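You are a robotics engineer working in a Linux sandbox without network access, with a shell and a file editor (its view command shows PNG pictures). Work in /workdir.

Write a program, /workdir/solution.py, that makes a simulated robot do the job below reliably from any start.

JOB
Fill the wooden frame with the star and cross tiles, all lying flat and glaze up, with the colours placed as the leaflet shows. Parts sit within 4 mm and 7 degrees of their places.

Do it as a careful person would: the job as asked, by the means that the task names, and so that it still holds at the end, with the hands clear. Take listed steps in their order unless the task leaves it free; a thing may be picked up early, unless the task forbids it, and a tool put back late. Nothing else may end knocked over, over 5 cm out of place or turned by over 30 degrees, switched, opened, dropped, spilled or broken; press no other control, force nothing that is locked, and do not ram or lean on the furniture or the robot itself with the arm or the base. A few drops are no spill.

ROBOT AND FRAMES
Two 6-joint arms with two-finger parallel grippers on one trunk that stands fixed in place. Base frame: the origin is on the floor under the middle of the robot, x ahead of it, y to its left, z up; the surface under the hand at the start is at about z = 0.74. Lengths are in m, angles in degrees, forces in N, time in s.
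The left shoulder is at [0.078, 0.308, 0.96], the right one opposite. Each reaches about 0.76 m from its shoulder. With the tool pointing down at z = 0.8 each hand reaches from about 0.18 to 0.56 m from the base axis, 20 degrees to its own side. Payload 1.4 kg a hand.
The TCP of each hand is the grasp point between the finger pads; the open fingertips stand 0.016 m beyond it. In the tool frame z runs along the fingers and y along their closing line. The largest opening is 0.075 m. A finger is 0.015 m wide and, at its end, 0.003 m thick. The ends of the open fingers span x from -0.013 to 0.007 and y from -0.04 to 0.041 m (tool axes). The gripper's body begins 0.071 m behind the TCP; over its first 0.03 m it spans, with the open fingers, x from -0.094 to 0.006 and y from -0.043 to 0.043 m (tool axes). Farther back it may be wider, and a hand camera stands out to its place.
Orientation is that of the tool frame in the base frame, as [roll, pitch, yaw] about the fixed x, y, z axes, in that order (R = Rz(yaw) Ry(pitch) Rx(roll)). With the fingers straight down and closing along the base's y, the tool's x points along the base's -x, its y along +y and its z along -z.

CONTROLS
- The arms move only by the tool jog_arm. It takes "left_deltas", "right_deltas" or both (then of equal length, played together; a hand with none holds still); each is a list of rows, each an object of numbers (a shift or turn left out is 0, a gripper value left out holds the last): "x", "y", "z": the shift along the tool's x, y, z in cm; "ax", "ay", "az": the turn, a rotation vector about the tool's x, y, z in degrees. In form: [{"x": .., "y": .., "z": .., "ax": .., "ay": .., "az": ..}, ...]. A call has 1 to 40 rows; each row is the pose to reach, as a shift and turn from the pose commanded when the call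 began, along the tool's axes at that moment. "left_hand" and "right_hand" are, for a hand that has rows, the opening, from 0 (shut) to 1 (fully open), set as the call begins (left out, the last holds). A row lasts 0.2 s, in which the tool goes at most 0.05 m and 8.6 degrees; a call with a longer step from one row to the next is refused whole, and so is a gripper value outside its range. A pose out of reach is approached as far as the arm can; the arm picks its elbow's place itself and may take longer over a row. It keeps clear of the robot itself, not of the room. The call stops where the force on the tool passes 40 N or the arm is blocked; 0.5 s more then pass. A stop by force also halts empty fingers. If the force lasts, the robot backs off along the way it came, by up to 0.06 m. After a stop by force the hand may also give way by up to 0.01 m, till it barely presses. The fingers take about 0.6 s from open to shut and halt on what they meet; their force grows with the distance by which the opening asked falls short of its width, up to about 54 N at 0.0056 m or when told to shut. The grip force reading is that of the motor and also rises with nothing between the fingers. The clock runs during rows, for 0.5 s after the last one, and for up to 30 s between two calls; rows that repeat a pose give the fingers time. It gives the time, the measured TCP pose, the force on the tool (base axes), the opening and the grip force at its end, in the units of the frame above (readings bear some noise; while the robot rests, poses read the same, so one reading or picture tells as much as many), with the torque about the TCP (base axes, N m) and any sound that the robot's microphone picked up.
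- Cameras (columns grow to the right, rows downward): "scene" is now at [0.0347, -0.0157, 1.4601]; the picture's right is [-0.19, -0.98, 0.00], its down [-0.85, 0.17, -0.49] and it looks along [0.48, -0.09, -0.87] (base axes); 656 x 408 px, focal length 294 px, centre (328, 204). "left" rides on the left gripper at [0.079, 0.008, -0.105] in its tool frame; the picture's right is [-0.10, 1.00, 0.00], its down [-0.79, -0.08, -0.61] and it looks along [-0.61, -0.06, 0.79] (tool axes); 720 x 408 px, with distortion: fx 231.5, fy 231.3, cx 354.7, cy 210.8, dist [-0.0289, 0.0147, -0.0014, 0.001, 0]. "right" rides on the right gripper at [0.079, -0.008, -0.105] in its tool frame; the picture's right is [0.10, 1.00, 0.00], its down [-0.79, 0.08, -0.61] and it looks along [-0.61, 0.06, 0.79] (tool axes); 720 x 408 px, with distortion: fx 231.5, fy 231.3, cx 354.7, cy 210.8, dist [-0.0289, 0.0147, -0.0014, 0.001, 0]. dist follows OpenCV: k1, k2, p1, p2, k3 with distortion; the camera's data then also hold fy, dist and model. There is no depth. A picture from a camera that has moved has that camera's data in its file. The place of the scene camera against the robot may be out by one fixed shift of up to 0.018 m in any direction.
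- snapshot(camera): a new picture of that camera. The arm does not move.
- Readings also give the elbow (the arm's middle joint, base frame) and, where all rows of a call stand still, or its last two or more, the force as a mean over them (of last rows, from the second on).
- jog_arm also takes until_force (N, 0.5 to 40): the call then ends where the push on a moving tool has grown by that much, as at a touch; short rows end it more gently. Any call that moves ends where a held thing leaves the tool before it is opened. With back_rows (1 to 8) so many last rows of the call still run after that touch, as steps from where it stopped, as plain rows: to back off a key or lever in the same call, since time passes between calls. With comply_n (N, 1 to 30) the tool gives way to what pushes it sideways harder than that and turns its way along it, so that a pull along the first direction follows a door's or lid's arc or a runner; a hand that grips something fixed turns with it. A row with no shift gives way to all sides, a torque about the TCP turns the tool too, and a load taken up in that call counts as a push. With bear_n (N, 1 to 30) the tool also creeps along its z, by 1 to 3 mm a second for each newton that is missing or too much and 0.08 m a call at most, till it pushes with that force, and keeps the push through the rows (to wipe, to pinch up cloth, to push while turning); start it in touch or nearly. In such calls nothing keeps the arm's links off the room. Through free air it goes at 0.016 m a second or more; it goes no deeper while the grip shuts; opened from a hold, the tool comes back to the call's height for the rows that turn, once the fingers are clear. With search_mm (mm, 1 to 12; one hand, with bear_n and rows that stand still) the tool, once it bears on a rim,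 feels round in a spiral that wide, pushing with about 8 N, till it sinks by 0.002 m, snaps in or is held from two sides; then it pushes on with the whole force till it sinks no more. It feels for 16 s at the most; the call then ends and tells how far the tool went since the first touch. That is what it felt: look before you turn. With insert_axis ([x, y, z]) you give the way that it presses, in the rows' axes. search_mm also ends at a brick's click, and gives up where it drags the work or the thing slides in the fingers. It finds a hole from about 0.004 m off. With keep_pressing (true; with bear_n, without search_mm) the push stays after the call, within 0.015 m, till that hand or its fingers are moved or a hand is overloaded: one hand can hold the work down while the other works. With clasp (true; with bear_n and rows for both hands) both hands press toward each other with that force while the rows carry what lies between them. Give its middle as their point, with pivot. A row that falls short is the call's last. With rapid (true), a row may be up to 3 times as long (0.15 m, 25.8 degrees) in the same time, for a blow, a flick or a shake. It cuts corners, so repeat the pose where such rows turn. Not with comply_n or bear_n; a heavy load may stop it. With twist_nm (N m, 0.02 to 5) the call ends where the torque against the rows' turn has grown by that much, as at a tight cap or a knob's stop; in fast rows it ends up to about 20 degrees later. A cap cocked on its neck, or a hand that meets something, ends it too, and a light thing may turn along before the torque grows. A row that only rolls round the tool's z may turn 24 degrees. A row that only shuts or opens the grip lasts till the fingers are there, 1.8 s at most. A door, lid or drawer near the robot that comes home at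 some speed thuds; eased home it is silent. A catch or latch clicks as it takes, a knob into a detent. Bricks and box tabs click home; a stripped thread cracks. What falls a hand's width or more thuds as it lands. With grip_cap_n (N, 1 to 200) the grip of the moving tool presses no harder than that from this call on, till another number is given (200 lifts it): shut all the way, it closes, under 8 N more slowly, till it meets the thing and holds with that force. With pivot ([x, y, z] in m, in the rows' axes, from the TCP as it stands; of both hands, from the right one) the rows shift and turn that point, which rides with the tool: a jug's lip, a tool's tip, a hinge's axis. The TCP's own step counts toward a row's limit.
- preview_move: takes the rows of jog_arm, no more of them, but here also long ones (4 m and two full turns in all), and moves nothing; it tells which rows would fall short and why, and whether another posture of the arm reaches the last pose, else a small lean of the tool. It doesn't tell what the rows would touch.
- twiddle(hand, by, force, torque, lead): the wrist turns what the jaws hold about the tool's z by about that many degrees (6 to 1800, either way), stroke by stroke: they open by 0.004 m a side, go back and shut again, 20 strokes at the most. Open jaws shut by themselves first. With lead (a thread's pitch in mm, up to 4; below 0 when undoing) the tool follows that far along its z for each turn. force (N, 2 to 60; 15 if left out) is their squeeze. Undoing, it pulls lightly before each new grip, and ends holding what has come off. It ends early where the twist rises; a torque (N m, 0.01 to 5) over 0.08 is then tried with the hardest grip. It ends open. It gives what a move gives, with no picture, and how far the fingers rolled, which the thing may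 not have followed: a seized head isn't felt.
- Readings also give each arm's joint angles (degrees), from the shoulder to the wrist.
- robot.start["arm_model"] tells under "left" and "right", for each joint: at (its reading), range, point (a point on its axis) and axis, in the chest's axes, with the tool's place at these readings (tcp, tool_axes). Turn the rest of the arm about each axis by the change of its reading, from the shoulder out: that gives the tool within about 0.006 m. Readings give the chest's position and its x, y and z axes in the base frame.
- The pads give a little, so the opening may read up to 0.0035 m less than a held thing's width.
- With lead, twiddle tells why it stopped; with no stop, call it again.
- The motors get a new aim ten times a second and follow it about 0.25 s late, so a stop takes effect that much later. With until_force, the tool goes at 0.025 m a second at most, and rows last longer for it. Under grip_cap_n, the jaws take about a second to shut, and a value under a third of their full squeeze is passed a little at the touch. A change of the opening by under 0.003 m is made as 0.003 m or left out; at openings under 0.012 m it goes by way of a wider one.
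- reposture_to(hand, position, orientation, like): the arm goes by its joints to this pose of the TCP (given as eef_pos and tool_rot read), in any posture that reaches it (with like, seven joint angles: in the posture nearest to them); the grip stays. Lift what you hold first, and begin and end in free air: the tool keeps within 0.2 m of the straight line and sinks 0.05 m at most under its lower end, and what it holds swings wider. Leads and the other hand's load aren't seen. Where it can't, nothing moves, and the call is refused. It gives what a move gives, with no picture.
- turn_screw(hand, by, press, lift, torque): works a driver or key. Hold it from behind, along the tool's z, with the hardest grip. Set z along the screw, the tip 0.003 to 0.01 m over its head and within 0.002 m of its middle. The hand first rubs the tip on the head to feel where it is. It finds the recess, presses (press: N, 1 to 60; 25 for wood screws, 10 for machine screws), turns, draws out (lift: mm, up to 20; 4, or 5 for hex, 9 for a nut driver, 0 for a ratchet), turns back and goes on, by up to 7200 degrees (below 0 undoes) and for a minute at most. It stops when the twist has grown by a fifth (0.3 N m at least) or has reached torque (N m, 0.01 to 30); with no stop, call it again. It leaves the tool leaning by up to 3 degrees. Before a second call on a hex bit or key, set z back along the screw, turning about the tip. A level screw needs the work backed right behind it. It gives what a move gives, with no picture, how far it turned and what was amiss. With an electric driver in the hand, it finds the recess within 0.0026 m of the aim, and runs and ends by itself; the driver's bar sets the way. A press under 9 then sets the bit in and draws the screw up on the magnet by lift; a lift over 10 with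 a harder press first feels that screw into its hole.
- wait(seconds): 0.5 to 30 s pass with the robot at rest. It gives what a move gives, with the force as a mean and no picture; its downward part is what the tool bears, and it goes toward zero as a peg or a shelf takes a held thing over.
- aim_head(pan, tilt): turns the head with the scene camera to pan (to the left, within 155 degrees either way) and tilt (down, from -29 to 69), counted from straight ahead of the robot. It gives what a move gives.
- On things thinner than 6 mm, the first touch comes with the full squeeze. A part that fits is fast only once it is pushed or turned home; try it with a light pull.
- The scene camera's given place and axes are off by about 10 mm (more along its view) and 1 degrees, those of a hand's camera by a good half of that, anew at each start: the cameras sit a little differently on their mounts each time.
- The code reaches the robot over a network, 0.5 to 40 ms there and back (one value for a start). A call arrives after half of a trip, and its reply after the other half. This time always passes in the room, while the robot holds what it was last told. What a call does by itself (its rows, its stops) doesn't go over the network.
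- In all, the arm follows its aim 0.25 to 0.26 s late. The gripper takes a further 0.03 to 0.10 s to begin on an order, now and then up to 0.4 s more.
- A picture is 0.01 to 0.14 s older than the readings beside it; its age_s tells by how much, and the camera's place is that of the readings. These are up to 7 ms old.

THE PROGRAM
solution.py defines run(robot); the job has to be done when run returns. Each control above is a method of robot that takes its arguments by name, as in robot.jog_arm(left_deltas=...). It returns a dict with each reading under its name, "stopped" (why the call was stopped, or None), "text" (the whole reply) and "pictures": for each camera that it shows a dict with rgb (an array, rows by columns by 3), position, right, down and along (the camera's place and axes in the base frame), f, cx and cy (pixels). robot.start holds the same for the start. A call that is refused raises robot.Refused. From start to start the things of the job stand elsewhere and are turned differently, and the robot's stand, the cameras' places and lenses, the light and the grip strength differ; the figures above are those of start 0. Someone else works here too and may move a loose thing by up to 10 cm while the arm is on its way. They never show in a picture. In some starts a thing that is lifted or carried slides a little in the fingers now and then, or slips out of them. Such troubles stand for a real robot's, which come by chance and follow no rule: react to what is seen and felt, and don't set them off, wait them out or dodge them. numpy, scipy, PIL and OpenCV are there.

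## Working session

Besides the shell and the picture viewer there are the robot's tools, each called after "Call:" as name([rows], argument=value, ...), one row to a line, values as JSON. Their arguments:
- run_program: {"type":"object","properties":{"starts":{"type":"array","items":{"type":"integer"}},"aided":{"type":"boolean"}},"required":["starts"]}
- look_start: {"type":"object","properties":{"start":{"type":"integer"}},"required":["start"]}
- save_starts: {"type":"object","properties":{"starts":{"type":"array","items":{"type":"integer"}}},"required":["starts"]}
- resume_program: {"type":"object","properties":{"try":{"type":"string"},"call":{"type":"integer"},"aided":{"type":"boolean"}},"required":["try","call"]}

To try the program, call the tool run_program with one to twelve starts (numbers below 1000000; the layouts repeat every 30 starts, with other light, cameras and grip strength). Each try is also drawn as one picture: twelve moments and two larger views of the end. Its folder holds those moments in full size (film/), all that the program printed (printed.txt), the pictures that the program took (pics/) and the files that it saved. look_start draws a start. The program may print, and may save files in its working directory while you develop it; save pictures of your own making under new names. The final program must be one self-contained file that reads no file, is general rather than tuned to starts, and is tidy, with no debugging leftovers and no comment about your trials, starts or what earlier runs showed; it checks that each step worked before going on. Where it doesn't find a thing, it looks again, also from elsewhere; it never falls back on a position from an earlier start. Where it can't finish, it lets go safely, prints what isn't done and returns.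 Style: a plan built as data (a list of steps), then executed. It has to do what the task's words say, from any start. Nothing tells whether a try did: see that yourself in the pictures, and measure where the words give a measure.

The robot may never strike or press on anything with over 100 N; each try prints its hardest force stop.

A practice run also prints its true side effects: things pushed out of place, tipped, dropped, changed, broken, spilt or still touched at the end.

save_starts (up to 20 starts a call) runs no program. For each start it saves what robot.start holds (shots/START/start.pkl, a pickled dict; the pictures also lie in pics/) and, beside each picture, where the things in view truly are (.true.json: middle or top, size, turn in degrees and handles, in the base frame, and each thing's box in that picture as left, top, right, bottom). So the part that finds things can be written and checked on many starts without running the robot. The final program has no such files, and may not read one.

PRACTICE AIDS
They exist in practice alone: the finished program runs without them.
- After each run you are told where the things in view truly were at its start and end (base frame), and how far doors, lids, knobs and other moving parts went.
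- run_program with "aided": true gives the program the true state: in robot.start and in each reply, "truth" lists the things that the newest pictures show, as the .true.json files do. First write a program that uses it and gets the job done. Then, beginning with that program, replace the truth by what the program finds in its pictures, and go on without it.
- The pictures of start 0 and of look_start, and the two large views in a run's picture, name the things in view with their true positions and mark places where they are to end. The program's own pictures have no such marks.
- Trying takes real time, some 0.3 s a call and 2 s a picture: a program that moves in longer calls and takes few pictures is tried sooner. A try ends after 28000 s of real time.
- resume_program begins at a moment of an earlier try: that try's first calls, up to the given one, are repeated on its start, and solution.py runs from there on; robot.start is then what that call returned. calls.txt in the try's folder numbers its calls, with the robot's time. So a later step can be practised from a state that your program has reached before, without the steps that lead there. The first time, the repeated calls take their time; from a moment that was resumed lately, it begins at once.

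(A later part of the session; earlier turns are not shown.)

```bash
cd /workdir; sed -n 1,420p src/e_job.py
```

```text
# ---------------------------------------------------------------- the job

TRAVEL = FRAME_TOP + 35 * MM        # height of the fingertips on the way
DETOUR = 5.0                        # cost of setting a tile down and taking it anew
GOOD, POOR = 0.55, 0.38             # scores of fits
ATTEMPTS = 7


class Trouble(Exception):
    """A step did not go as it should."""


def outward(arm):
    return 1 if arm.side == "left" else -1


def sideways(off, kind):
    """The farthest that a corner of a tile's foot is from where it belongs, seen from above."""
    foot = OUTLINE[kind] - [0, 0, THICK - 3 * MM]
    return norm((apply(off, foot) - foot)[:, :2], axis=1).max()


def slot_pose(x, y, yaw):
    return planar(x * S, y * S, yaw * DEG)


class Job:
    def __init__(self, robot):
        self.robot = robot
        self.arms = {side: Arm(robot, side) for side in SHOULDER}
        self.busy = None            # the arm that is out over the table
        self.home = None            # where the frame lay at first
        self.tiles = []             # loose tiles
        self.hints = []             # places where a tile was last seen
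        self.laid = []              # tiles in the frame, in its axes
        self.shape = EMPTY_FRAME
        self.held = None            # the tile in the hand, with its pose in the tool's axes
        self.width = 0.0            # its width between the pads
        self.origin = None          # where it was taken from
        self.setbacks = 0           # in the present step
        self.chance = np.random.default_rng(0)

    # ---- moving about

    def park(self, arm):
        rest = hand_pose(0.25, 0.46 * outward(arm), 0.93, 25 * DEG * outward(arm), 0)
        arm.go(lifted(arm.tool, max(0, 0.87 - arm.tool[2, 3])), rest, rest=0)
        if self.busy is arm:
            self.busy = None

    def travel(self, arm, goal, opening=None):
        if self.busy not in (None, arm):
            self.park(self.busy)
        self.busy = arm
        ways = [lifted(pose, max(0, TRAVEL - apply(pose, FINGERTIP)[2])) for pose in (arm.tool, goal)]
        if not arm.go(*(ways if apart(arm.tool, goal) > 0.03 else []), goal, opening=opening):
            raise Trouble("the arm was stopped on its way")

    def hover(self, arm, x, y):
        """Takes the open hand to where its camera looks down on a place."""
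        swing = np.arctan2(y - SHOULDER[arm.side][1], x - SHOULDER[arm.side][0])
        poses = [planar(x, y, yaw, 0.885) @ hand_pose(-back, 0, 0, 0, tilt * DEG) for yaw in (swing / 3, swing)
                 for back, tilt in ((-0.02, -10), (0.02, 5), (0.06, 15), (0.11, 25), (0.16, 30))]
        costs = [strain(arm.side, pose) + 0.3 * (k % 5) + 0.4 * (k // 5) + self.whim() for k, pose in enumerate(poses)]
        if min(costs) == np.inf:
            raise Trouble("the place cannot be looked at")
        self.travel(arm, poses[np.argmin(costs)], FULL_OPENING)

    def steer(self, arm, locate, stages):
        """Lowers the fingertips onto the pose that locate finds anew in each picture.

        Each stage is a height above that pose, and how near to come to it sideways and in height.
        """
        for _ in range(12):
            goal = locate(arm.look())
            miss = apply(arm.tool, FINGERTIP) - apply(goal, FINGERTIP)
            while norm(miss[:2]) < stages[0][1] and abs(miss[2] - stages[0][0]) < stages[0][2]:
                if not (stages := stages[1:]):
                    return
            arm.nudge(lifted(goal, stages[0][0]), FINGERTIP, 0.6 * stages[0][2])
        raise Trouble("the fingers did not get down to their place")

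    def nearer_arm(self, y):
        return self.arms["left" if y > 0 else "right"]

    def whim(self):
        """After setbacks, other ways get their chance."""
        return self.chance.uniform(0, 1.5 * self.setbacks)

    # ---- the frame

    def survey(self):
        """Looks over the table with the scene camera; corrects each arm's idea of the frame where that is far off."""
        if self.busy:
            self.park(self.busy)
        grid = ground_grid((0.48, 0), (0.34, 0.45), 2.5 * MM, FRAME_TOP + RIM)
        for pan, tilt in ((0, 62), (15, 55), (-15, 55), (0, 68)):
            self.robot.aim_head(pan=pan, tilt=tilt)
            view = View(self.robot.snapshot(camera="scene")["pictures"]["scene"])
            poses = [inv(view.pose) @ level(pose, FRAME_TOP) for pose in search(view, EMPTY_FRAME, grid, all_yaws("frame", 3 * DEG), 8)]
            fits = [fit(view, EMPTY_FRAME.edges(pose), pose, loose(10, 10, 12, 1, 4), (5, 3, 2, 2)) for pose in poses]
            if fits and merit(found := max(fits, key=merit)) > POOR:
                break
        else:
            raise Trouble("the frame is not in sight")
        seen = view.pose @ found.pose
        for arm in self.arms.values():
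            known = np.eye(4) if arm.frame is None else arm.frame
            swing = wrap(heading(seen) - heading(known), np.pi)
            if apart(seen, known) > 45 * MM or abs(swing) > 8 * DEG:
                arm.frame = planar(*seen[:2, 3], heading(known) + swing, FRAME_TOP)
        return Cloth(view, level(seen @ turn("z", np.pi * (seen[:3, 0] @ arm.frame[:3, 0] < 0)), FRAME_TOP))

    def see_frame(self, arm, view):
        def fitted(pose, own, tries):
            there = inv(view.pose) @ pose
            return best_fit(view, self.shape.edges(there), there, arm.freedom(pose, own), tries, GOOD)

        found = fitted(arm.frame, loose(4, 4, 0, 0, 2), 3)
        if merit(found) < GOOD:
            grid = ground_grid(arm.frame[:2, 3], 0.16, 3 * MM, FRAME_TOP + RIM)
            yaws = heading(arm.frame) + np.arange(-45, 46, 3) * DEG
            found = max([found] + [fitted(level(pose, FRAME_TOP), loose(8, 8, 0, 0, 3), 4)
                                   for pose in search(view, EMPTY_FRAME, grid, yaws, 5)], key=merit)
        if merit(found) < POOR:
            raise Trouble("the frame is not where it was")
        arm.frame = level(arm.accept(view, found), FRAME_TOP)
        for other in self.arms.values():
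            if apart(other.frame, arm.frame) > 25 * MM:
                other.frame = arm.frame
        return arm.frame

    def pull_frame(self):
        """Pinches the frame's near wall and slides it to where both arms reach every slot."""
        cloth = self.survey()
        frame = self.arms["right"].frame
        goal = work_place(cloth, frame)
        if awkwardness(frame) < awkwardness(goal) + 3:
            return
        grips = [(arm, shift(y=y) @ grip_pose(-(OUTER[0] + INNER[0]) / 2, yaw, tilt, RIM - MM), (tilt / (20 * DEG)) ** 2 + abs(y) / S)
                 for arm in self.arms.values() for y in (0, S, -S) for yaw in (-np.pi / 2, np.pi / 2) for tilt in TILTS]
        costs = [drawback + strain(arm.side, frame @ pose) + strain(arm.side, goal @ pose) + self.whim()
                 if headroom(self.shape, pose, 36 * MM, MM) > 0 else np.inf for arm, pose, drawback in grips]
        if min(costs) == np.inf:
            raise Trouble("the frame is out of reach")
        arm, pose, _ = grips[np.argmin(costs)]
        self.travel(arm, lifted(arm.frame @ pose, 60 * MM), 40 * MM)
        if apart(frame, self.see_frame(arm, arm.look())) > 45 * MM:
            raise Trouble("the frame has been moved")
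        path = drag_path(arm.frame, arm.frame @ inv(frame) @ goal)
        arm.go(lifted(arm.frame @ pose, 22 * MM), pace=SLOW)
        self.steer(arm, lambda view: self.see_frame(arm, view) @ pose, [(19 * MM, 4 * MM, 8 * MM), (0, 4 * MM, 1.7 * MM)])
        arm.grip(0)
        for stop in path + path[-1:] * 2:
            if abs(arm.opening - (OUTER[0] - INNER[0])) > 5 * MM:
                raise Trouble("the frame is not in the hand")
            if apart(self.see_frame(arm, arm.look()), stop) > 8 * MM:
                hold = inv(arm.tool) @ arm.frame
                arm.haul(stop @ inv(hold))
                arm.frame = level(arm.tool @ hold, FRAME_TOP)
        arm.follow([arm.joints], SLOW, learn=False)
        self.let_go(arm)
        self.see_frame(arm, arm.look())

    # ---- finding tiles

    def spot(self, arm, view, middle, reach, heights=(TRAY + THICK,), tilt=0):
        """Brings the list of loose tiles up to date with what a picture shows about a place."""
        finds = []
        for z in heights:
            grid = ground_grid(middle, reach, 1.5 * MM, z)
            for kind in GRIPS:
                for pose in search(view, tile_shape(kind, "white" if kind == "star" else "teal"), grid, all_yaws(kind), 12):
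                    there = inv(view.pose) @ pose
                    known = [tile.colour for tile in self.tiles if tile.kind == kind and apart(tile.pose, pose) < 15 * MM]
                    if colour := glaze(view, kind, there) or next(iter(known), None):
                        found = best_fit(view, tile_shape(kind, colour).edges(there), there, arm.freedom(pose, loose(5, 5, 4, tilt, 5)), 0)
                        if found.seen > 0.65 and merit(found) > 0.48:
                            finds.append((merit(found) + 0.1 * (kind != "half"), kind, colour, found))
        finds.sort(key=lambda find: -find[0])
        if finds and merit(finds[0][3]) > GOOD:
            arm.accept(view, finds[0][3])
        fresh = []
        for _, kind, colour, found in finds:
            pose = view.pose @ found.pose
            if all(apart(pose, other.pose) > 27 * MM for other in fresh):
                fresh.append(Tile(kind, colour, pose if tilt and lean(pose) > 5 * DEG else level(pose, pose[2, 3])))
        fresh = [tile for tile in fresh if self.is_loose(inv(arm.frame) @ tile.pose)]

        def outdated(old):
            in_sight = view.shows(view.pixels(apply(old.pose, OUTLINE[old.kind]))[None]).all()
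            near = abs(old.pose[:2, 3] - middle).max() < reach - 10 * MM and norm(old.pose[:3, 3] - view.pose[:3, 3]) < 0.25
            return in_sight and near or any(apart(old.pose, tile.pose) < 30 * MM for tile in fresh)

        self.tiles = fresh + [old for old in self.tiles if not outdated(old)]

    def is_loose(self, place):
        """Whether a tile seen at this place in the frame's axes is neither a laid one nor a corner piece."""
        if (abs(place[:2, 3]) > np.array(OUTER) + 10 * MM).any():
            return True
        seated = any(apart(place, laid.pose) < 25 * MM for laid in self.laid) and place[2, 3] < 8 * MM
        return not seated and place[2, 3] > -8 * MM

    def on_frame(self, pose):
        place = inv(self.nearer_arm(pose[1, 3]).frame) @ pose
        return (abs(place[:2, 3]) < np.array(OUTER) + 20 * MM).all()

    def look_about(self, x, y):
        arm = self.nearer_arm(y)
        self.hover(arm, x, y)
        view, heights = arm.look(), (TRAY + THICK,)
        if apart(shift(x, y), arm.frame) < 0.17:
            self.see_frame(arm, view)
            heights += (FRAME_TOP + 3 * MM, FRAME_TOP + THICK)
        self.spot(arm, view, (x, y), 0.2, heights, 8 * (len(heights) > 1))

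    def missing(self, wanted):
        return Counter(entry[:2] for entry in wanted) - Counter((tile.kind, tile.colour) for tile in self.tiles)

    def find_tiles(self, wanted):
        """Looks from one place after another, the likeliest first, until all the wanted tiles are known."""
        (x0, y0), frame = self.home[:2, 3], self.arms["right"].frame
        trays = [(np.clip(x0, 0.46, 0.56) + dx, y0 + side * dy) for dx, dy in ((-0.04, 0.3), (0.05, 0.27), (-0.07, 0.38)) for side in (1, -1)]
        elsewhere = [(x, y) for y in (0.48, 0.3, 0.1, -0.1, -0.3, -0.48) for x in (0.3, 0.43, 0.56)[::1 if y in (0.48, 0.1, -0.3) else -1]]
        places, self.hints = self.hints + trays + [tuple(frame[:2, 3])] + elsewhere, []
        for x, y in places:
            if not self.missing(wanted):
                return
            with suppress(Trouble):
                self.look_about(x, y)

    def see_tile(self, arm, view, tile):
        flat = lean(tile.pose) < 5 * DEG
        there = inv(view.pose) @ tile.pose
        freedom = arm.freedom(tile.pose, loose(3, 3, 1.5, 0 if flat else 4, 4))
        found = best_fit(view, tile_shape(tile.kind, tile.colour).edges(there), there, freedom, 8, GOOD)
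        if merit(found) < POOR:
            self.tiles.remove(tile)
            self.hints.append(tuple(tile.pose[:2, 3]))
            raise Trouble("the tile is not where it was")
        pose = arm.accept(view, found)
        tile.pose = level(pose, pose[2, 3]) if flat else pose
        return tile.pose

    def obstacles(self, tile):
        others = [other.prism(1) for other in self.tiles if other is not tile]
        return Shape(frame_prisms(self.laid, self.nearer_arm(tile.pose[1, 3]).frame) + others)

    # ---- choosing the way of a tile

    def direct_route(self, tiles, slot):
        routes = [(np.inf, None, None, None)]
        for tile in tiles:
            for grasp in pickups(tile, self.obstacles(tile)):
                cost, turned = insertion(grasp, tile.kind, self.arms[grasp.side].frame, slot)
                routes.append((grasp.cost + cost + self.whim(), tile, grasp, turned))
        return min(routes, key=lambda route: route[0])

    def bare_places(self):
        """Poses in which a tile can lie on bare cloth, with room for the fingers."""
        cloth = self.survey()
        places = ground_grid((0.42, 0), (0.16, 0.48), 0.04, TABLE + THICK).reshape(-1, 3)
        places = places[cloth.room(cloth.bare, apply(inv(self.arms["right"].frame), places)) > 65 * MM]
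        return [planar(x, y, yaw, z) for x, y, z in places for yaw in np.arange(0, 6.2, 30 * DEG)]

    def detour(self, tiles, slot):
        """The best way to set a tile down on bare cloth, so that a good grip takes it from there into its slot."""
        rests, kind, frame = self.bare_places(), tiles[0].kind, self.arms["right"].frame
        firsts = [(tile, grasp) for tile in tiles for grasp in pickups(tile, self.obstacles(tile))]
        firsts = sorted(firsts, key=lambda first: first[1].cost + self.whim())[:16]
        lasts = [(grasp.cost + insertion(grasp, kind, frame, slot)[0], grasp) for grasp in all_grasps(kind) if grasp.tilt < 22 * DEG]
        lasts = sorted(lasts, key=lambda last: last[0])[:24]
        routes = [(np.inf, None, None, None)]
        for rest in rests if firsts else ():
            cost, k = min((grasp.cost + strain(grasp.side, rest @ grasp.pose), k) for k, (_, grasp) in enumerate(firsts))
            if cost < np.inf:
                cost += min(later + strain(grasp.side, rest @ grasp.pose) for later, grasp in lasts)
                routes.append((cost + DETOUR + 2 * apart(rest, firsts[k][0].pose), *firsts[k], rest))
        return min(routes, key=lambda route: route[0])

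    # ---- handling tiles

    def approach(self, tile, grasp):
        """Looks at a tile and its neighbours from above; gives it as seen now, and the grasp as it now fits."""
        arm = self.arms[grasp.side]
        self.travel(arm, lifted(tile.pose @ grasp.pose, 55 * MM), FULL_OPENING)
        view, raised_up = arm.look(), self.on_frame(tile.pose)
        if raised_up:
            self.see_frame(arm, view)
        height = tile.pose[2, 3] if raised_up else np.clip(tile.pose[2, 3], TABLE + THICK, TRAY + THICK)
        self.spot(arm, view, tile.pose[:2, 3], 0.14, (height,), 8 * (raised_up or lean(tile.pose) > 5 * DEG))
        for now in self.tiles:
            swing = wrap(heading(now.pose) - heading(tile.pose), SYMMETRY[tile.kind])
            if (now.kind, now.colour) == (tile.kind, tile.colour) and apart(now.pose, tile.pose) < 25 * MM and abs(swing) < 15 * DEG:
                now.pose = now.pose @ turn("z", SYMMETRY[tile.kind] * round(wrap(heading(tile.pose) - heading(now.pose)) / SYMMETRY[tile.kind]))
                for option in pickups(now, self.obstacles(now)):
                    if option.pose is grasp.pose and option.cost < grasp.cost + 2:
                        return now, option
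        self.hints.append(tuple(tile.pose[:2, 3]))
        raise Trouble("things have changed about the tile")

    def pick(self, tile, grasp):
        arm = self.arms[grasp.side]
        tile, grasp = self.approach(tile, grasp)
        arm.go(lifted(tile.pose @ grasp.pose, GRIP_DEPTH + 8 * MM), pace=SLOW, opening=grasp.opening)
        stages = [(GRIP_DEPTH + 5 * MM, max((grasp.opening - grasp.width) / 6, 1.2 * MM), 6 * MM), (0, 1.8 * MM, 1.4 * MM)]
        self.steer(arm, lambda view: self.see_tile(arm, view, tile) @ grasp.pose, stages)
        arm.grip(0)
        self.tiles.remove(tile)
        self.held, self.width, self.origin = Tile(tile.kind, tile.colour, inv(arm.tool) @ tile.pose), grasp.width, tile.pose
        self.see_held(arm, loose(1.5, 1.5, 0.5, 0.7, 4))
        arm.go(lifted(arm.tool, 28 * MM), pace=2 * SLOW, rest=0)

    def holding(self, arm):
        return self.held is not None and abs(arm.opening - self.width) < 9 * MM

    def see_held(self, arm, freedom=loose(0.3, 0.3, 0.2, 0.6, 0.6)):
        """Finds the tile in the fingers, also where it has slid; gives the picture with the tile masked."""
        view, tile = arm.look(), self.held
        if not self.holding(arm):
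            raise Trouble("the tile is not in the hand")
        there = inv(arm.camera) @ tile.pose
        edges = tile_shape(tile.kind, tile.colour).edges(there)
        sliding = carried(inv(tile.pose), np.diag([3 * MM, 0.5 * MM, 3 * MM, 1 * DEG, 6 * DEG, 2 * DEG]))
        found, slid = best_fit(view, edges, there, freedom, 2, GOOD), best_fit(view, edges, there, sliding, 8, GOOD)
        if slid.score > found.score + 0.1:
            found = slid
        if found.score < 0.25:
            raise Trouble("the tile does not sit well in the hand")
        tile.pose = arm.camera @ found.pose
        view.cover(apply(found.pose, np.vstack([OUTLINE[tile.kind], OUTLINE[tile.kind] - [0, 0, THICK]])), 2)
        return view

    def let_go(self, arm):
        arm.grip(min(arm.opening + 8 * MM, FULL_OPENING))
        self.held = None
        arm.go(lifted(arm.tool, 16 * MM), pace=SLOW, rest=0)
        arm.go(lifted(arm.tool, 35 * MM), opening=FULL_OPENING)

    def set_down(self, arm, rest):
        self.travel(arm, lifted(rest, 25 * MM) @ inv(self.held.pose))
        with suppress(Trouble):
            self.see_held(arm)
        arm.go(lifted(rest, -2 * MM) @ inv(self.held.pose), pace=SLOW, learn=False)
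        if self.holding(arm):
            self.tiles.append(Tile(self.held.kind, self.held.colour, rest))
        self.hints.append(tuple(rest[:2, 3]))
        self.let_go(arm)

    def insert(self, arm, slot):
        """Lines the held tile up over its slot and lowers it till the fingers are just above its neighbours."""
        tile = self.held
        aside = leeway(self.shape, tile.kind, slot)

        def goal(place, height):
            return arm.frame @ lifted(place, height) @ inv(tile.pose)

        def offset(place):
            self.see_frame(arm, self.see_held(arm))
            off = inv(arm.frame @ place) @ arm.tool @ tile.pose
            return off[2, 3], sideways(off, tile.kind)

        def nudge(place, height, slack, learn=True):
            arm.nudge(goal(place, height), apply(tile.pose, np.array([0, 0, 3 * MM - THICK])), slack, learn=learn)

        place = shift(*aside) @ slot
        for _ in range(3):
            if strain(arm.side, goal(place, 0)) == np.inf:
                raise Trouble("the slot is out of reach")
            self.travel(arm, goal(place, THICK + 25 * MM))
            if offset(place)[1] < 30 * MM:
                break
        arm.go(goal(place, THICK + 7 * MM), pace=SLOW)
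        stalls = 0
        for attempt in range(16):
            height, miss = offset(place)
            lowest = max(0, -headroom(self.shape, slot @ inv(tile.pose), arm.opening + 4 * MM, 3 * MM)) + MM
            if height < max(THICK - 6 * MM, lowest + 1.5 * MM):
                break
            if miss < (1.1 + 0.1 * attempt) * MM and height < THICK + 9 * MM:
                place = shift(*aside + 0.4 * MM * min(stalls, 4) * turn("z", 2.4 * stalls)[:3, 0]) @ slot
                nudge(place, min(max(lowest, 7 * MM), height - 5 * MM - stalls * MM), MM, learn=False)
                stalls += 1
            else:
                nudge(place, THICK + 3.5 * MM, 1.5 * MM)
        else:
            raise Trouble("the tile does not go into its slot")
        height, miss = height, sideways(inv(arm.frame @ slot) @ arm.tool @ tile.pose, tile.kind)
        for attempt in range(4):
            if height < lowest + 1.5 * MM and miss < (1.2 + 0.3 * attempt) * MM:
                break
            nudge(slot, min(height, lowest), MM)
            height, miss = offset(slot)
        if height > lowest + 5 * MM or miss > 3.5 * MM:
            raise Trouble("the tile does not go down in its slot")
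        self.let_go(arm)

    def measure(self, arm, view, tile):
        """Finds a laid tile in the picture; gives its pose in the frame's axes, or None where it is not seen."""
        frame = inv(view.pose) @ arm.frame
        edges = self.shape.edges(frame, FIXED_PARTS + self.laid.index(tile))
        flat = best_fit(view, edges, frame, carried(tile.pose, loose(1.2, 1.2, 0.4, 0.5, 2)), 3, GOOD)
        there = frame @ tile.pose @ shift(z=4 * MM)
        askew = best_fit(view, tile_shape(tile.kind, tile.colour).edges(there), there, loose(3, 3, 4, 9, 5), 16, 0.9)
        if max(flat.score, askew.score) < POOR:
            return None
        return inv(frame) @ (askew.pose if askew.score > flat.score + 0.05 else flat.pose @ tile.pose)

    def update_shape(self):
        self.shape = Shape(frame_prisms(self.laid))

    def check(self, arm, tile):
        """Makes sure that a tile that was just let go lies flat in its slot."""
        view = arm.look()
        self.see_frame(arm, view)
        self.laid.append(tile)
        self.update_shape()
        pose = self.measure(arm, view, tile)
```

```bash
cd /workdir; sed -n 420,900p src/e_job.py; cat dev/debug.py; cat dev/n.sh
```

```text
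        pose = self.measure(arm, view, tile)
        if pose is None or apply(pose, OUTLINE[tile.kind])[:, 2].max() > 3.5 * MM:
            self.laid.remove(tile)
            self.update_shape()
            self.hints.append(tuple(arm.frame[:2, 3]))
            raise Trouble("the tile does not lie flat")
        tile.pose = level(pose, 0)
        self.update_shape()

    def recover(self):
        """Gets the hand empty and clear after a setback."""
        arm = self.busy
        if arm is None:
            return
        arm.follow([arm.joints], SLOW, rest=3, learn=False)
        if not self.holding(arm):
            if self.held:
                self.hints.insert(0, tuple(arm.tool[:2, 3]))
            return self.let_go(arm)
        arm.go(lifted(arm.tool, 25 * MM), pace=SLOW, rest=0)
        rests = self.bare_places() if self.on_frame(self.origin) else [level(self.origin, self.origin[2, 3])]
        self.set_down(arm, min(rests, key=lambda rest: strain(arm.side, rest @ inv(self.held.pose))))

    # ---- the steps of the plan

    def get_ready(self):
        for arm in self.arms.values():
            self.park(arm)
        self.survey()
        self.home = self.arms["right"].frame
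        for arm in self.arms.values():
            self.hover(arm, self.home[0, 3] - 0.03, self.home[1, 3] + 0.1 * outward(arm))
            if not arm.calibrate():
                raise Trouble("the fingers are not seen well")
            self.see_frame(arm, arm.look())

    def take_stock(self):
        self.find_tiles(LEAFLET)

    def lay(self, kind, colour, *place):
        slot = slot_pose(*place)
        if self.setbacks > 1:
            self.pull_frame()
        for detours in range(3):
            self.find_tiles(LEAFLET[len(self.laid):] if self.setbacks else [(kind, colour)])
            tiles = [tile for tile in self.tiles if (tile.kind, tile.colour) == (kind, colour)]
            if not (tiles := [tile for tile in tiles if self.on_frame(tile.pose)] or tiles):
                raise Trouble("no such tile is found")
            cost, tile, grasp, turned = self.direct_route(tiles, slot)
            if cost > DETOUR + 4 + 1.5 * self.setbacks + 3 * detours and (detour := self.detour(tiles, slot))[0] < cost:
                self.pick(*detour[1:3])
                self.set_down(self.busy, detour[3])
            elif cost < np.inf:
                break
        else:
            raise Trouble("the tile cannot be taken to its slot")
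        self.pick(tile, grasp)
        self.insert(self.busy, turned)
        self.check(self.busy, Tile(kind, colour, slot))

    def finish(self):
        self.park(self.busy)


# Kind, colour, lattice point and heading of each tile, in the leaflet's order; x points away from the robot, y to the left.
LEAFLET = [("half", "teal", 2, 1, 180), ("half", "teal", 2, -1, 180), ("half", "teal", 0, 3, -90),
           ("star", "yellow", 1, 2, 0), ("star", "white", 1, 0, 0), ("star", "blue", 1, -2, 0),
           ("half", "teal", 0, -3, 90), ("cross", "teal", 0, 1, 0), ("cross", "teal", 0, -1, 0),
           ("star", "blue", -1, 2, 0), ("star", "white", -1, 0, 0), ("star", "yellow", -1, -2, 0),
           ("half", "teal", -2, 1, 0), ("half", "teal", -2, -1, 0)]

PLAN = [(Job.get_ready, ()), (Job.pull_frame, ()), (Job.take_stock, ()), *((Job.lay, tile) for tile in LEAFLET), (Job.finish, ())]


def run(robot):
    job = Job(robot)
    for step, arguments in PLAN:
        for job.setbacks in range(ATTEMPTS):
            try:
                if job.setbacks:
                    job.recover()
                step(job, *arguments)
                break
            except (Trouble, robot.Refused) as trouble:
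                print(f"{step.__name__}{arguments}: {trouble}")
        else:
            return


# ======== development hooks (not part of the final program)
import time as _time, pickle as _pickle, functools as _ft, os as _os, traceback as _tb
np.set_printoptions(precision=1,suppress=True,linewidth=220,floatmode='fixed')
_notes=open('notes.txt','w');_LOG=[];_FITS=[];_N=[0];_last={}
def say(*a): print(*a,file=_notes,flush=True)
def six(m): return np.asarray(m)/np.repeat([MM,DEG],3)
def pl(p): return '(%.0f %.0f %.1f %.1f)'%(p[0,3]*1e3,p[1,3]*1e3,p[2,3]*1e3,heading(p)/DEG)
class _Rec:
    def __init__(s,robot): s.robot=robot;s.start=robot.start;s.Refused=robot.Refused;_LOG.append(('start',{},{k:v for k,v in dict(robot.start).items() if k!='pictures'}))
    def __getattr__(s,name):
        def call(**kw):
            _N[0]+=1
            try: r=getattr(s.robot,name)(**kw)
            except s.Refused as e: say(_N[0],'!!! REFUSED',name,e);_LOG.append(('refused',kw,{}));raise
            d=dict(r)
            if 'pictures' in d: d['pictures']={c:{k:v for k,v in p.items() if k!='rgb'} for c,p in d['pictures'].items()}
            _LOG.append((name,kw,d));_last.update(d)
            if d.get('stopped') or 'out of reach' in d.get('text',''): say(_N[0],'!!!',d.get('stopped'),[l for l in d['text'].split('\n') if 'reach' in l])
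            extra=[l for l in d.get('text','').split('\n') if any(w in l for w in('sound','heard','thud','click','slip','left the','microphone'))]
            if extra: say(_N[0],'!!! text',extra)
            return r
        return call
def _hook(cls,name,after=None,before=None):
    f=getattr(cls,name,None)
    if f is None: return
    @_ft.wraps(f)
    def g(s,*a,**k):
        c=before(s,*a,**k) if before else None
        try: r=f(s,*a,**k)
        except Trouble as e:
            if not getattr(e,'said',0):
                say(_N[0],'TROUBLE in',name,e,'sc %.2f'%_last['bf'].score if 'bf' in _last else '');e.said=1
                if 'bf' in _last: _keep('bad',_last['bf'])
            raise
        if after: after(s,r,c,*a,**k)
        return r
    setattr(cls,name,g)
_fit=fit
def fit(view,edges,*a,**k): r=_fit(view,edges,*a,**k);r.edges=edges;r.view=view;_last['all']=_last.get('all',[])[-60:]+[r];return r
_bf=best_fit
def best_fit(*a,**k): _last['bf']=_bf(*a,**k);_last['bfs']=_last.get('bfs',[])[-5:]+[_last['bf']];return _last['bf']
def _keep(kind,f,**more):
    arm=_last.get('arm');_FITS.append(dict(n=_last.get('shot'),kind=kind,pose=f.pose,score=f.score,edges=f.edges.astype(np.float16),**more,**(dict(side=arm.side,op=arm.opening,cam=arm.camera,tool=arm.tool) if arm else {})))
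def _find(pose): return min(_last['all'],key=lambda f:abs(f.pose-pose).max())
def _pic(s,r,c): _last['arm']=s;_last['shot']=_N[0]
_hook(Arm,'picture',_pic)
def _fol(s,r,c,path,*a,**k):
    if a[0]<FAST and k.get('rest',2):
        e=apply(forward(s.side,s.joints),FINGERTIP)-apply(forward(s.side,path[-1]),FINGERTIP);cs,sn=np.cos(s.joints[0]),np.sin(s.joints[0])
        say(_N[0],'   move',s.side[0],'%.0f'%(a[0]*1e3),'want',(path[-1]-c)/DEG,'err',(s.joints-path[-1])/DEG,'rtz',np.array([cs*e[0]+sn*e[1],cs*e[1]-sn*e[0],e[2]])*1e3,'bias',s.bias/DEG)
VERBOSE=False
_hook(Arm,'follow',_fol,lambda s,*a,**k:s.joints.copy())
_hook(Arm,'calibrate',lambda s,r,c:say(_N[0],'CALIBRATE',s.side,r,six(untwist(inv(s.given)@s.camera)),'sc %.2f'%_last['bf'].score))
def _acc(s,r,c,view,found): _last['fit']=found
_hook(Arm,'accept',_acc)
def _sc(): return 'sc %.2f seen %.2f'%(_last['fit'].score,_last['fit'].seen)
def _frame(s,r,c,arm,*a,**k):
    t='';_keep('frame',_last['fit'],laid=[(t.kind,t.colour,t.pose) for t in s.laid])
    if _last.get('slot') is not None and s.held:
        off=inv(arm.frame@_last['slot'])@arm.tool@s.held.pose;t='OFF %s miss %.1f'%(six(untwist(off)),sideways(off,s.held.kind)*1e3)
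    say(_N[0],' frame',pl(arm.frame),_sc(),'dq',arm.error/DEG,t)
_hook(Job,'see_frame',_frame)
def _tile(s,r,c,arm,view,tile,*a,**k):
    t='';_keep('tile',_last['fit'],tile=(tile.kind,tile.colour))
    if _last.get('grasp') is not None: t='OFF %s'%six(untwist(inv(tile.pose)@arm.tool@inv(_last['grasp'].pose)))
    say(_N[0],' tile',pl(tile.pose),_sc(),'dq',arm.error/DEG,t)
_hook(Job,'see_tile',_tile)
def _held(s,r,c,arm,*a,**k):
    f=_find(inv(arm.camera)@s.held.pose);_keep('held',f,tile=(s.held.kind,s.held.colour))
    say(_N[0],' held',six(untwist(_last['grasp'].pose@s.held.pose)),'sc %.2f seen %.2f op %.1f'%(f.score,f.seen,arm.opening*1e3),'SLID' if f is _last['bf'] else '')
_hook(Job,'see_held',_held)
def _pick(s,tile,grasp,*a,**k):
    _last['grasp']=grasp;_last['slot']=None
    say(_N[0],'PICK',grasp.side,tile.kind,tile.colour,pl(tile.pose),'tilt %.0f w %.0f op %.0f cost %.1f'%(grasp.tilt/DEG,grasp.width*1e3,grasp.opening*1e3,grasp.cost),'q',(backward(grasp.side,tile.pose@grasp.pose)/DEG).round().astype(int))
_hook(Job,'pick',None,_pick)
def _ins(s,arm,slot,*a,**k): _last['slot']=slot;say(_N[0],'INSERT',pl(slot),'aside',leeway(s.shape,s.held.kind,slot)[:2]*1e3,'q',(backward(arm.side,arm.frame@slot@inv(s.held.pose))/DEG).round().astype(int))
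_hook(Job,'insert',None,_ins)
def _bfs(s,*a,**k): _last['bfs']=[]
def _mea(s,r,c,arm,view,tile,*a,**k):
    fs=_last['bfs']
    for f,kind in zip(fs,('laid','bad')): _keep(kind,f,tile=(tile.kind,tile.colour),slot=tile.pose)
    say(_N[0],'MEASURE',tile.kind,pl(tile.pose),'none' if r is None else six(untwist(inv(tile.pose)@r)),'sc',' '.join('%.2f'%f.score for f in fs),'askew',six(untwist(inv(inv(view.pose)@arm.frame@tile.pose)@fs[-1].pose)))
_hook(Job,'measure',_mea,_bfs)
_hook(Job,'spot',lambda s,r,c,*a,**k:say(_N[0],' spot',len(s.tiles),' '.join(t.kind[0]+t.colour[0]+pl(t.pose) for t in s.tiles)))
_hook(Job,'set_down',None,lambda s,arm,rest,*a,**k:say(_N[0],'SET DOWN',pl(rest)))
_hook(Job,'survey',lambda s,r,c,*a,**k:say(_N[0],'SURVEY',pl(r.frame)))
_hook(Job,'direct_route',lambda s,r,c,*a,**k:say(_N[0],'ROUTE %.1f'%r[0]))
_hook(Job,'detour',lambda s,r,c,*a,**k:say(_N[0],'DETOUR %.1f'%r[0]))
for _n in ('travel','approach','pull_frame','find_tiles','recover','lay','steer','check','get_ready','press','inspect'): _hook(Job,_n)
_wp=work_place
def work_place(*a): r=_wp(*a);say(_N[0],'WORK PLACE',pl(r));return r
_run=run
def run(robot):
    t=_time.time()
    try: _run(_Rec(robot))
    except Exception: say(_tb.format_exc());raise
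    finally:
        say('END real time %.0f'%(_time.time()-t),'clock',_last.get('clock'),'calls',_N[0]);_pickle.dump((_LOG,_FITS),open('log.pkl','wb'))
#!/bin/bash
# n.sh run [from to]: compact notes
f=$(ls -d /workdir/runs/$1*|head -1)/notes.txt
if [ -z "$2" ]; then grep -v '^[0-9]*  ' $f; else awk -v a=$2 -v b=$3 '$1>=a&&$1<=b' $f | sed 's/ dq \[[^]]*\]//; s/  */ /g; s/\[ /[/g' | cut -c1-${4:-170}; fi
```

```bash
cd /workdir; ls runs; dev/n.sh 020 | cut -c1-200 | head -90
```

```text
002_start1
004_start4
005_start15
005_start4
006_start29
007_start4
008_start1
009_start1
010_start1
011_start23
012_start23
013_start1
014_start1
015_start1
016_start1
017_start1
018_start1
019_start1
020_start1
6 SURVEY (449 -28 775.0 -15.0)
11 CALIBRATE left True [-4.0 -0.4 -9.8  0.7  0.4  0.2] sc 0.91
18 CALIBRATE right True [-5.4  3.0 -6.8  0.1  0.0 -0.5] sc 0.84
22 SURVEY (450 -28 775.0 -15.0)
22 WORK PLACE (335 3 775.0 -8.0)
69 ROUTE 0.8
69 PICK right half teal (396 -329 762.5 70.5) tilt 5 w 31 op 51 cost 0.1 q [ -4  34 110  31  91  16]
79 INSERT (64 32 0.0 180.0) aside [-1.0 -0.0] q [ 47  54  71  51  88 -33]
97 MEASURE half (64 32 0.0 180.0) [-0.2 -0.3  0.0  0.0  0.0  0.2] sc 0.80 0.80 askew [-0.2  0.5  2.1  0.3  2.1  0.1]
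97 ROUTE 1.2
97 PICK right half teal (381 -406 763.9 -7.5) tilt 5 w 31 op 51 cost 0.6 q [-22  34 111  34  95  76]
106 INSERT (64 -32 0.0 180.0) aside [-1.0 -0.0] q [ 43  43  92  42  88 -40]
123 MEASURE half (64 -32 0.0 180.0) [ 0.1 -0.6  0.0  0.0  0.0  0.5] sc 0.85 0.83 askew [ 0.1 -0.4  1.0  1.1  1.2  0.5]
123 ROUTE 1.3
123 PICK right half teal (473 -215 755.7 -94.8) tilt 5 w 31 op 51 cost 0.1 q [ 9 49 85 41 91 13]
134 INSERT (0 96 0.0 -90.0) aside [-0.0 -1.0] q [51 52 73 50 95 59]
156 MEASURE half (0 96 0.0 -90.0) [-0.4 -2.0 -0.2 -0.2 -0.0 -0.6] sc 0.51 0.52 askew [ 0.0 -1.8  1.8 -3.7  9.2  0.3]
156 ROUTE 0.4
156 PICK left star yellow (394 332 760.7 35.6) tilt 5 w 55 op 75 cost 0.1 q [  6  34 112  30  89  -7]
168 INSERT (32 64 0.0 0.0) aside [-1.5 -0.3] q [-38  42  91  41  88  -7]
188 MEASURE star (32 64 0.0 0.0) [-1.8  0.4 -0.1  0.3  0.1  0.5] sc 0.80 0.59 askew [-4.1  1.7  5.2  5.7 -0.4  1.8]
188 ROUTE 0.5
188 PICK left star white (476 240 761.6 3.9) tilt 5 w 55 op 75 cost 0.1 q [-9 49 83 43 91 10]
197 INSERT (32 0 0.0 0.0) aside [-1.8  0.5] q [-44  49  79  47  90 -13]
217 MEASURE star (32 0 0.0 0.0) [-1.0  0.5  0.0  0.3  0.3  0.3] sc 0.89 0.91 askew [-1.6  0.8  1.3  1.8  1.5  0.6]
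217 ROUTE 0.8
217 PICK left star blue (392 249 761.7 41.9) tilt 10 w 55 op 75 cost 0.1 q [ -9  30 117  23  93  16]
230 INSERT (32 -64 0.0 45.0) aside [-1.5  0.2] q [-51  54  71  45  87 -20]
250 MEASURE star (32 -64 0.0 0.0) [-3.3  0.8 -0.1  0.1  0.1 -2.8] sc 0.58 0.52 askew [-7.7  3.1  7.5 -0.1 -8.3 -1.6]
250 ROUTE 1.7
250 PICK right half teal (460 -404 757.2 174.9) tilt 0 w 31 op 51 cost 1.2 q [ -9  41 100  39  90 -94]
268 INSERT (0 -96 0.0 90.0) aside [-2.5  0.2] q [ 36  32 110  38  92  44]
286 MEASURE half (0 -96 0.0 90.0) [ 0.9  1.1 -0.1  0.1  0.0 -1.7] sc 0.69 0.68 askew [ 1.1  4.0  2.6 -8.0  2.4 -2.5]
286 ROUTE 0.5
286 PICK right cross teal (380 -231 758.6 4.4) tilt 5 w 45 op 65 cost 0.2 q [ 15  32 115  29  87 -34]
288 TROUBLE in approach things have changed about the tile sc 0.63
292 ROUTE 1.9
292 PICK right cross teal (565 -277 753.6 79.5) tilt 20 w 45 op 65 cost 0.4 q [  1  56  73  35  79 -32]
305 INSERT (0 32 0.0 90.0) aside [-2.5  0.2] q [ 50  35 105  20  94  14]
327 MEASURE cross (0 32 0.0 0.0) [-1.3 -2.4  2.1 -1.4  1.8  0.8] sc 0.58 0.65 askew [-1.3 -2.4  2.1 -1.4  1.8  0.8]
327 ROUTE 1.4
327 PICK left cross teal (582 274 760.6 15.8) tilt 15 w 45 op 65 cost 0.6 q [-3 64 54 48 97 26]
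341 INSERT (0 -32 0.0 0.0) aside [-2.5  1.0] q [-51  41  95  30  91   3]
373 MEASURE cross (0 -32 0.0 0.0) [-0.2 -0.5  0.1 -0.2  0.0 -2.7] sc 0.54 0.57 askew [-4.6  4.1  8.6  2.4 -0.5  0.6]
373 ROUTE 0.4
373 PICK left star blue (404 429 759.8 16.7) tilt 5 w 55 op 75 cost 0.1 q [ 22  39 102  34  89 -17]
384 INSERT (-32 64 0.0 -45.0) aside [-1.3 -1.5] q [-42  32 110  33  89 -11]
402 MEASURE star (-32 64 0.0 0.0) [-0.4 -1.4  0.2 -0.3 -0.4  1.0] sc 0.54 0.58 askew [-3.7  0.2  6.3  2.3 -1.0  1.5]
402 ROUTE 0.5
402 PICK left star white (486 417 764.6 9.4) tilt 5 w 55 op 75 cost 0.2 q [ 16  53  75  47  89 -16]
415 INSERT (-32 0 0.0 -45.0) aside [-2.5 -1.5] q [-49  39  98  38  90 -18]
449 MEASURE star (-32 0 0.0 0.0) [-0.8 -0.9 -0.1  0.1  0.5 -0.6] sc 0.88 0.89 askew [-1.2 -0.7  0.6  0.2  2.5 -0.8]
451 ROUTE 0.5
451 PICK left star yellow (475 340 759.3 23.2) tilt 5 w 55 op 75 cost 0.1 q [ 5 48 85 42 90  4]
453 TROUBLE in approach things have changed about the tile sc 0.38
461 ROUTE 0.9
461 PICK left star yellow (476 339 761.9 23.4) tilt 10 w 55 op 75 cost 0.1 q [ 5 44 92 34 91  4]
463 TROUBLE in approach things have changed about the tile sc 0.14
470 SURVEY (325 -9 775.0 -8.7)
470 WORK PLACE (335 -10 775.0 -8.0)
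472 ROUTE 0.8
472 PICK left star yellow (473 339 761.2 24.1) tilt 10 w 55 op 75 cost 0.2 q [  6  44  93  36  84 -40]
483 INSERT (-32 -64 0.0 -90.0) aside [-1.3  1.2] q [-57  44  89  38  93  19]
521 MEASURE star (-32 -64 0.0 0.0) [-0.3 -0.7 -0.2  0.4  0.0 -0.4] sc 0.78 0.77 askew [-0.1 -1.1 -1.0  1.2 -0.0 -0.2]
521 ROUTE 1.0
521 PICK right half teal (477 -323 756.3 -171.0) tilt 5 w 31 op 51 cost 0.6 q [-7 43 96 40 95 74]
531 INSERT (-64 32 0.0 0.0) aside [-0.3 -0.8] q [ 57  44  90  43  88 -23]
551 MEASURE half (-64 32 0.0 0.0) [-0.5  2.7 -0.8 -1.9  3.2  0.6] sc 0.67 0.75 askew [-0.5  2.7 -0.8 -1.9  3.2  0.6]
551 ROUTE 1.0
551 PICK right half teal (383 -230 756.8 3.2) tilt 5 w 31 op 51 cost 0.7 q [ 16  33 113  32  85 -77]
564 INSERT (-64 -32 0.0 0.0) aside [-0.3 -0.5] q [ 53  32 110  33  88 -27]
578 MEASURE half (-64 -32 0.0 0.0) [ 0.3 -2.0 -0.1 -0.0  0.2 -0.1] sc 0.85 0.73 askew [ 0.7 -1.0  2.2 23.1  4.1 -1.8]
END real time 1024 clock 888.0 calls 579
```

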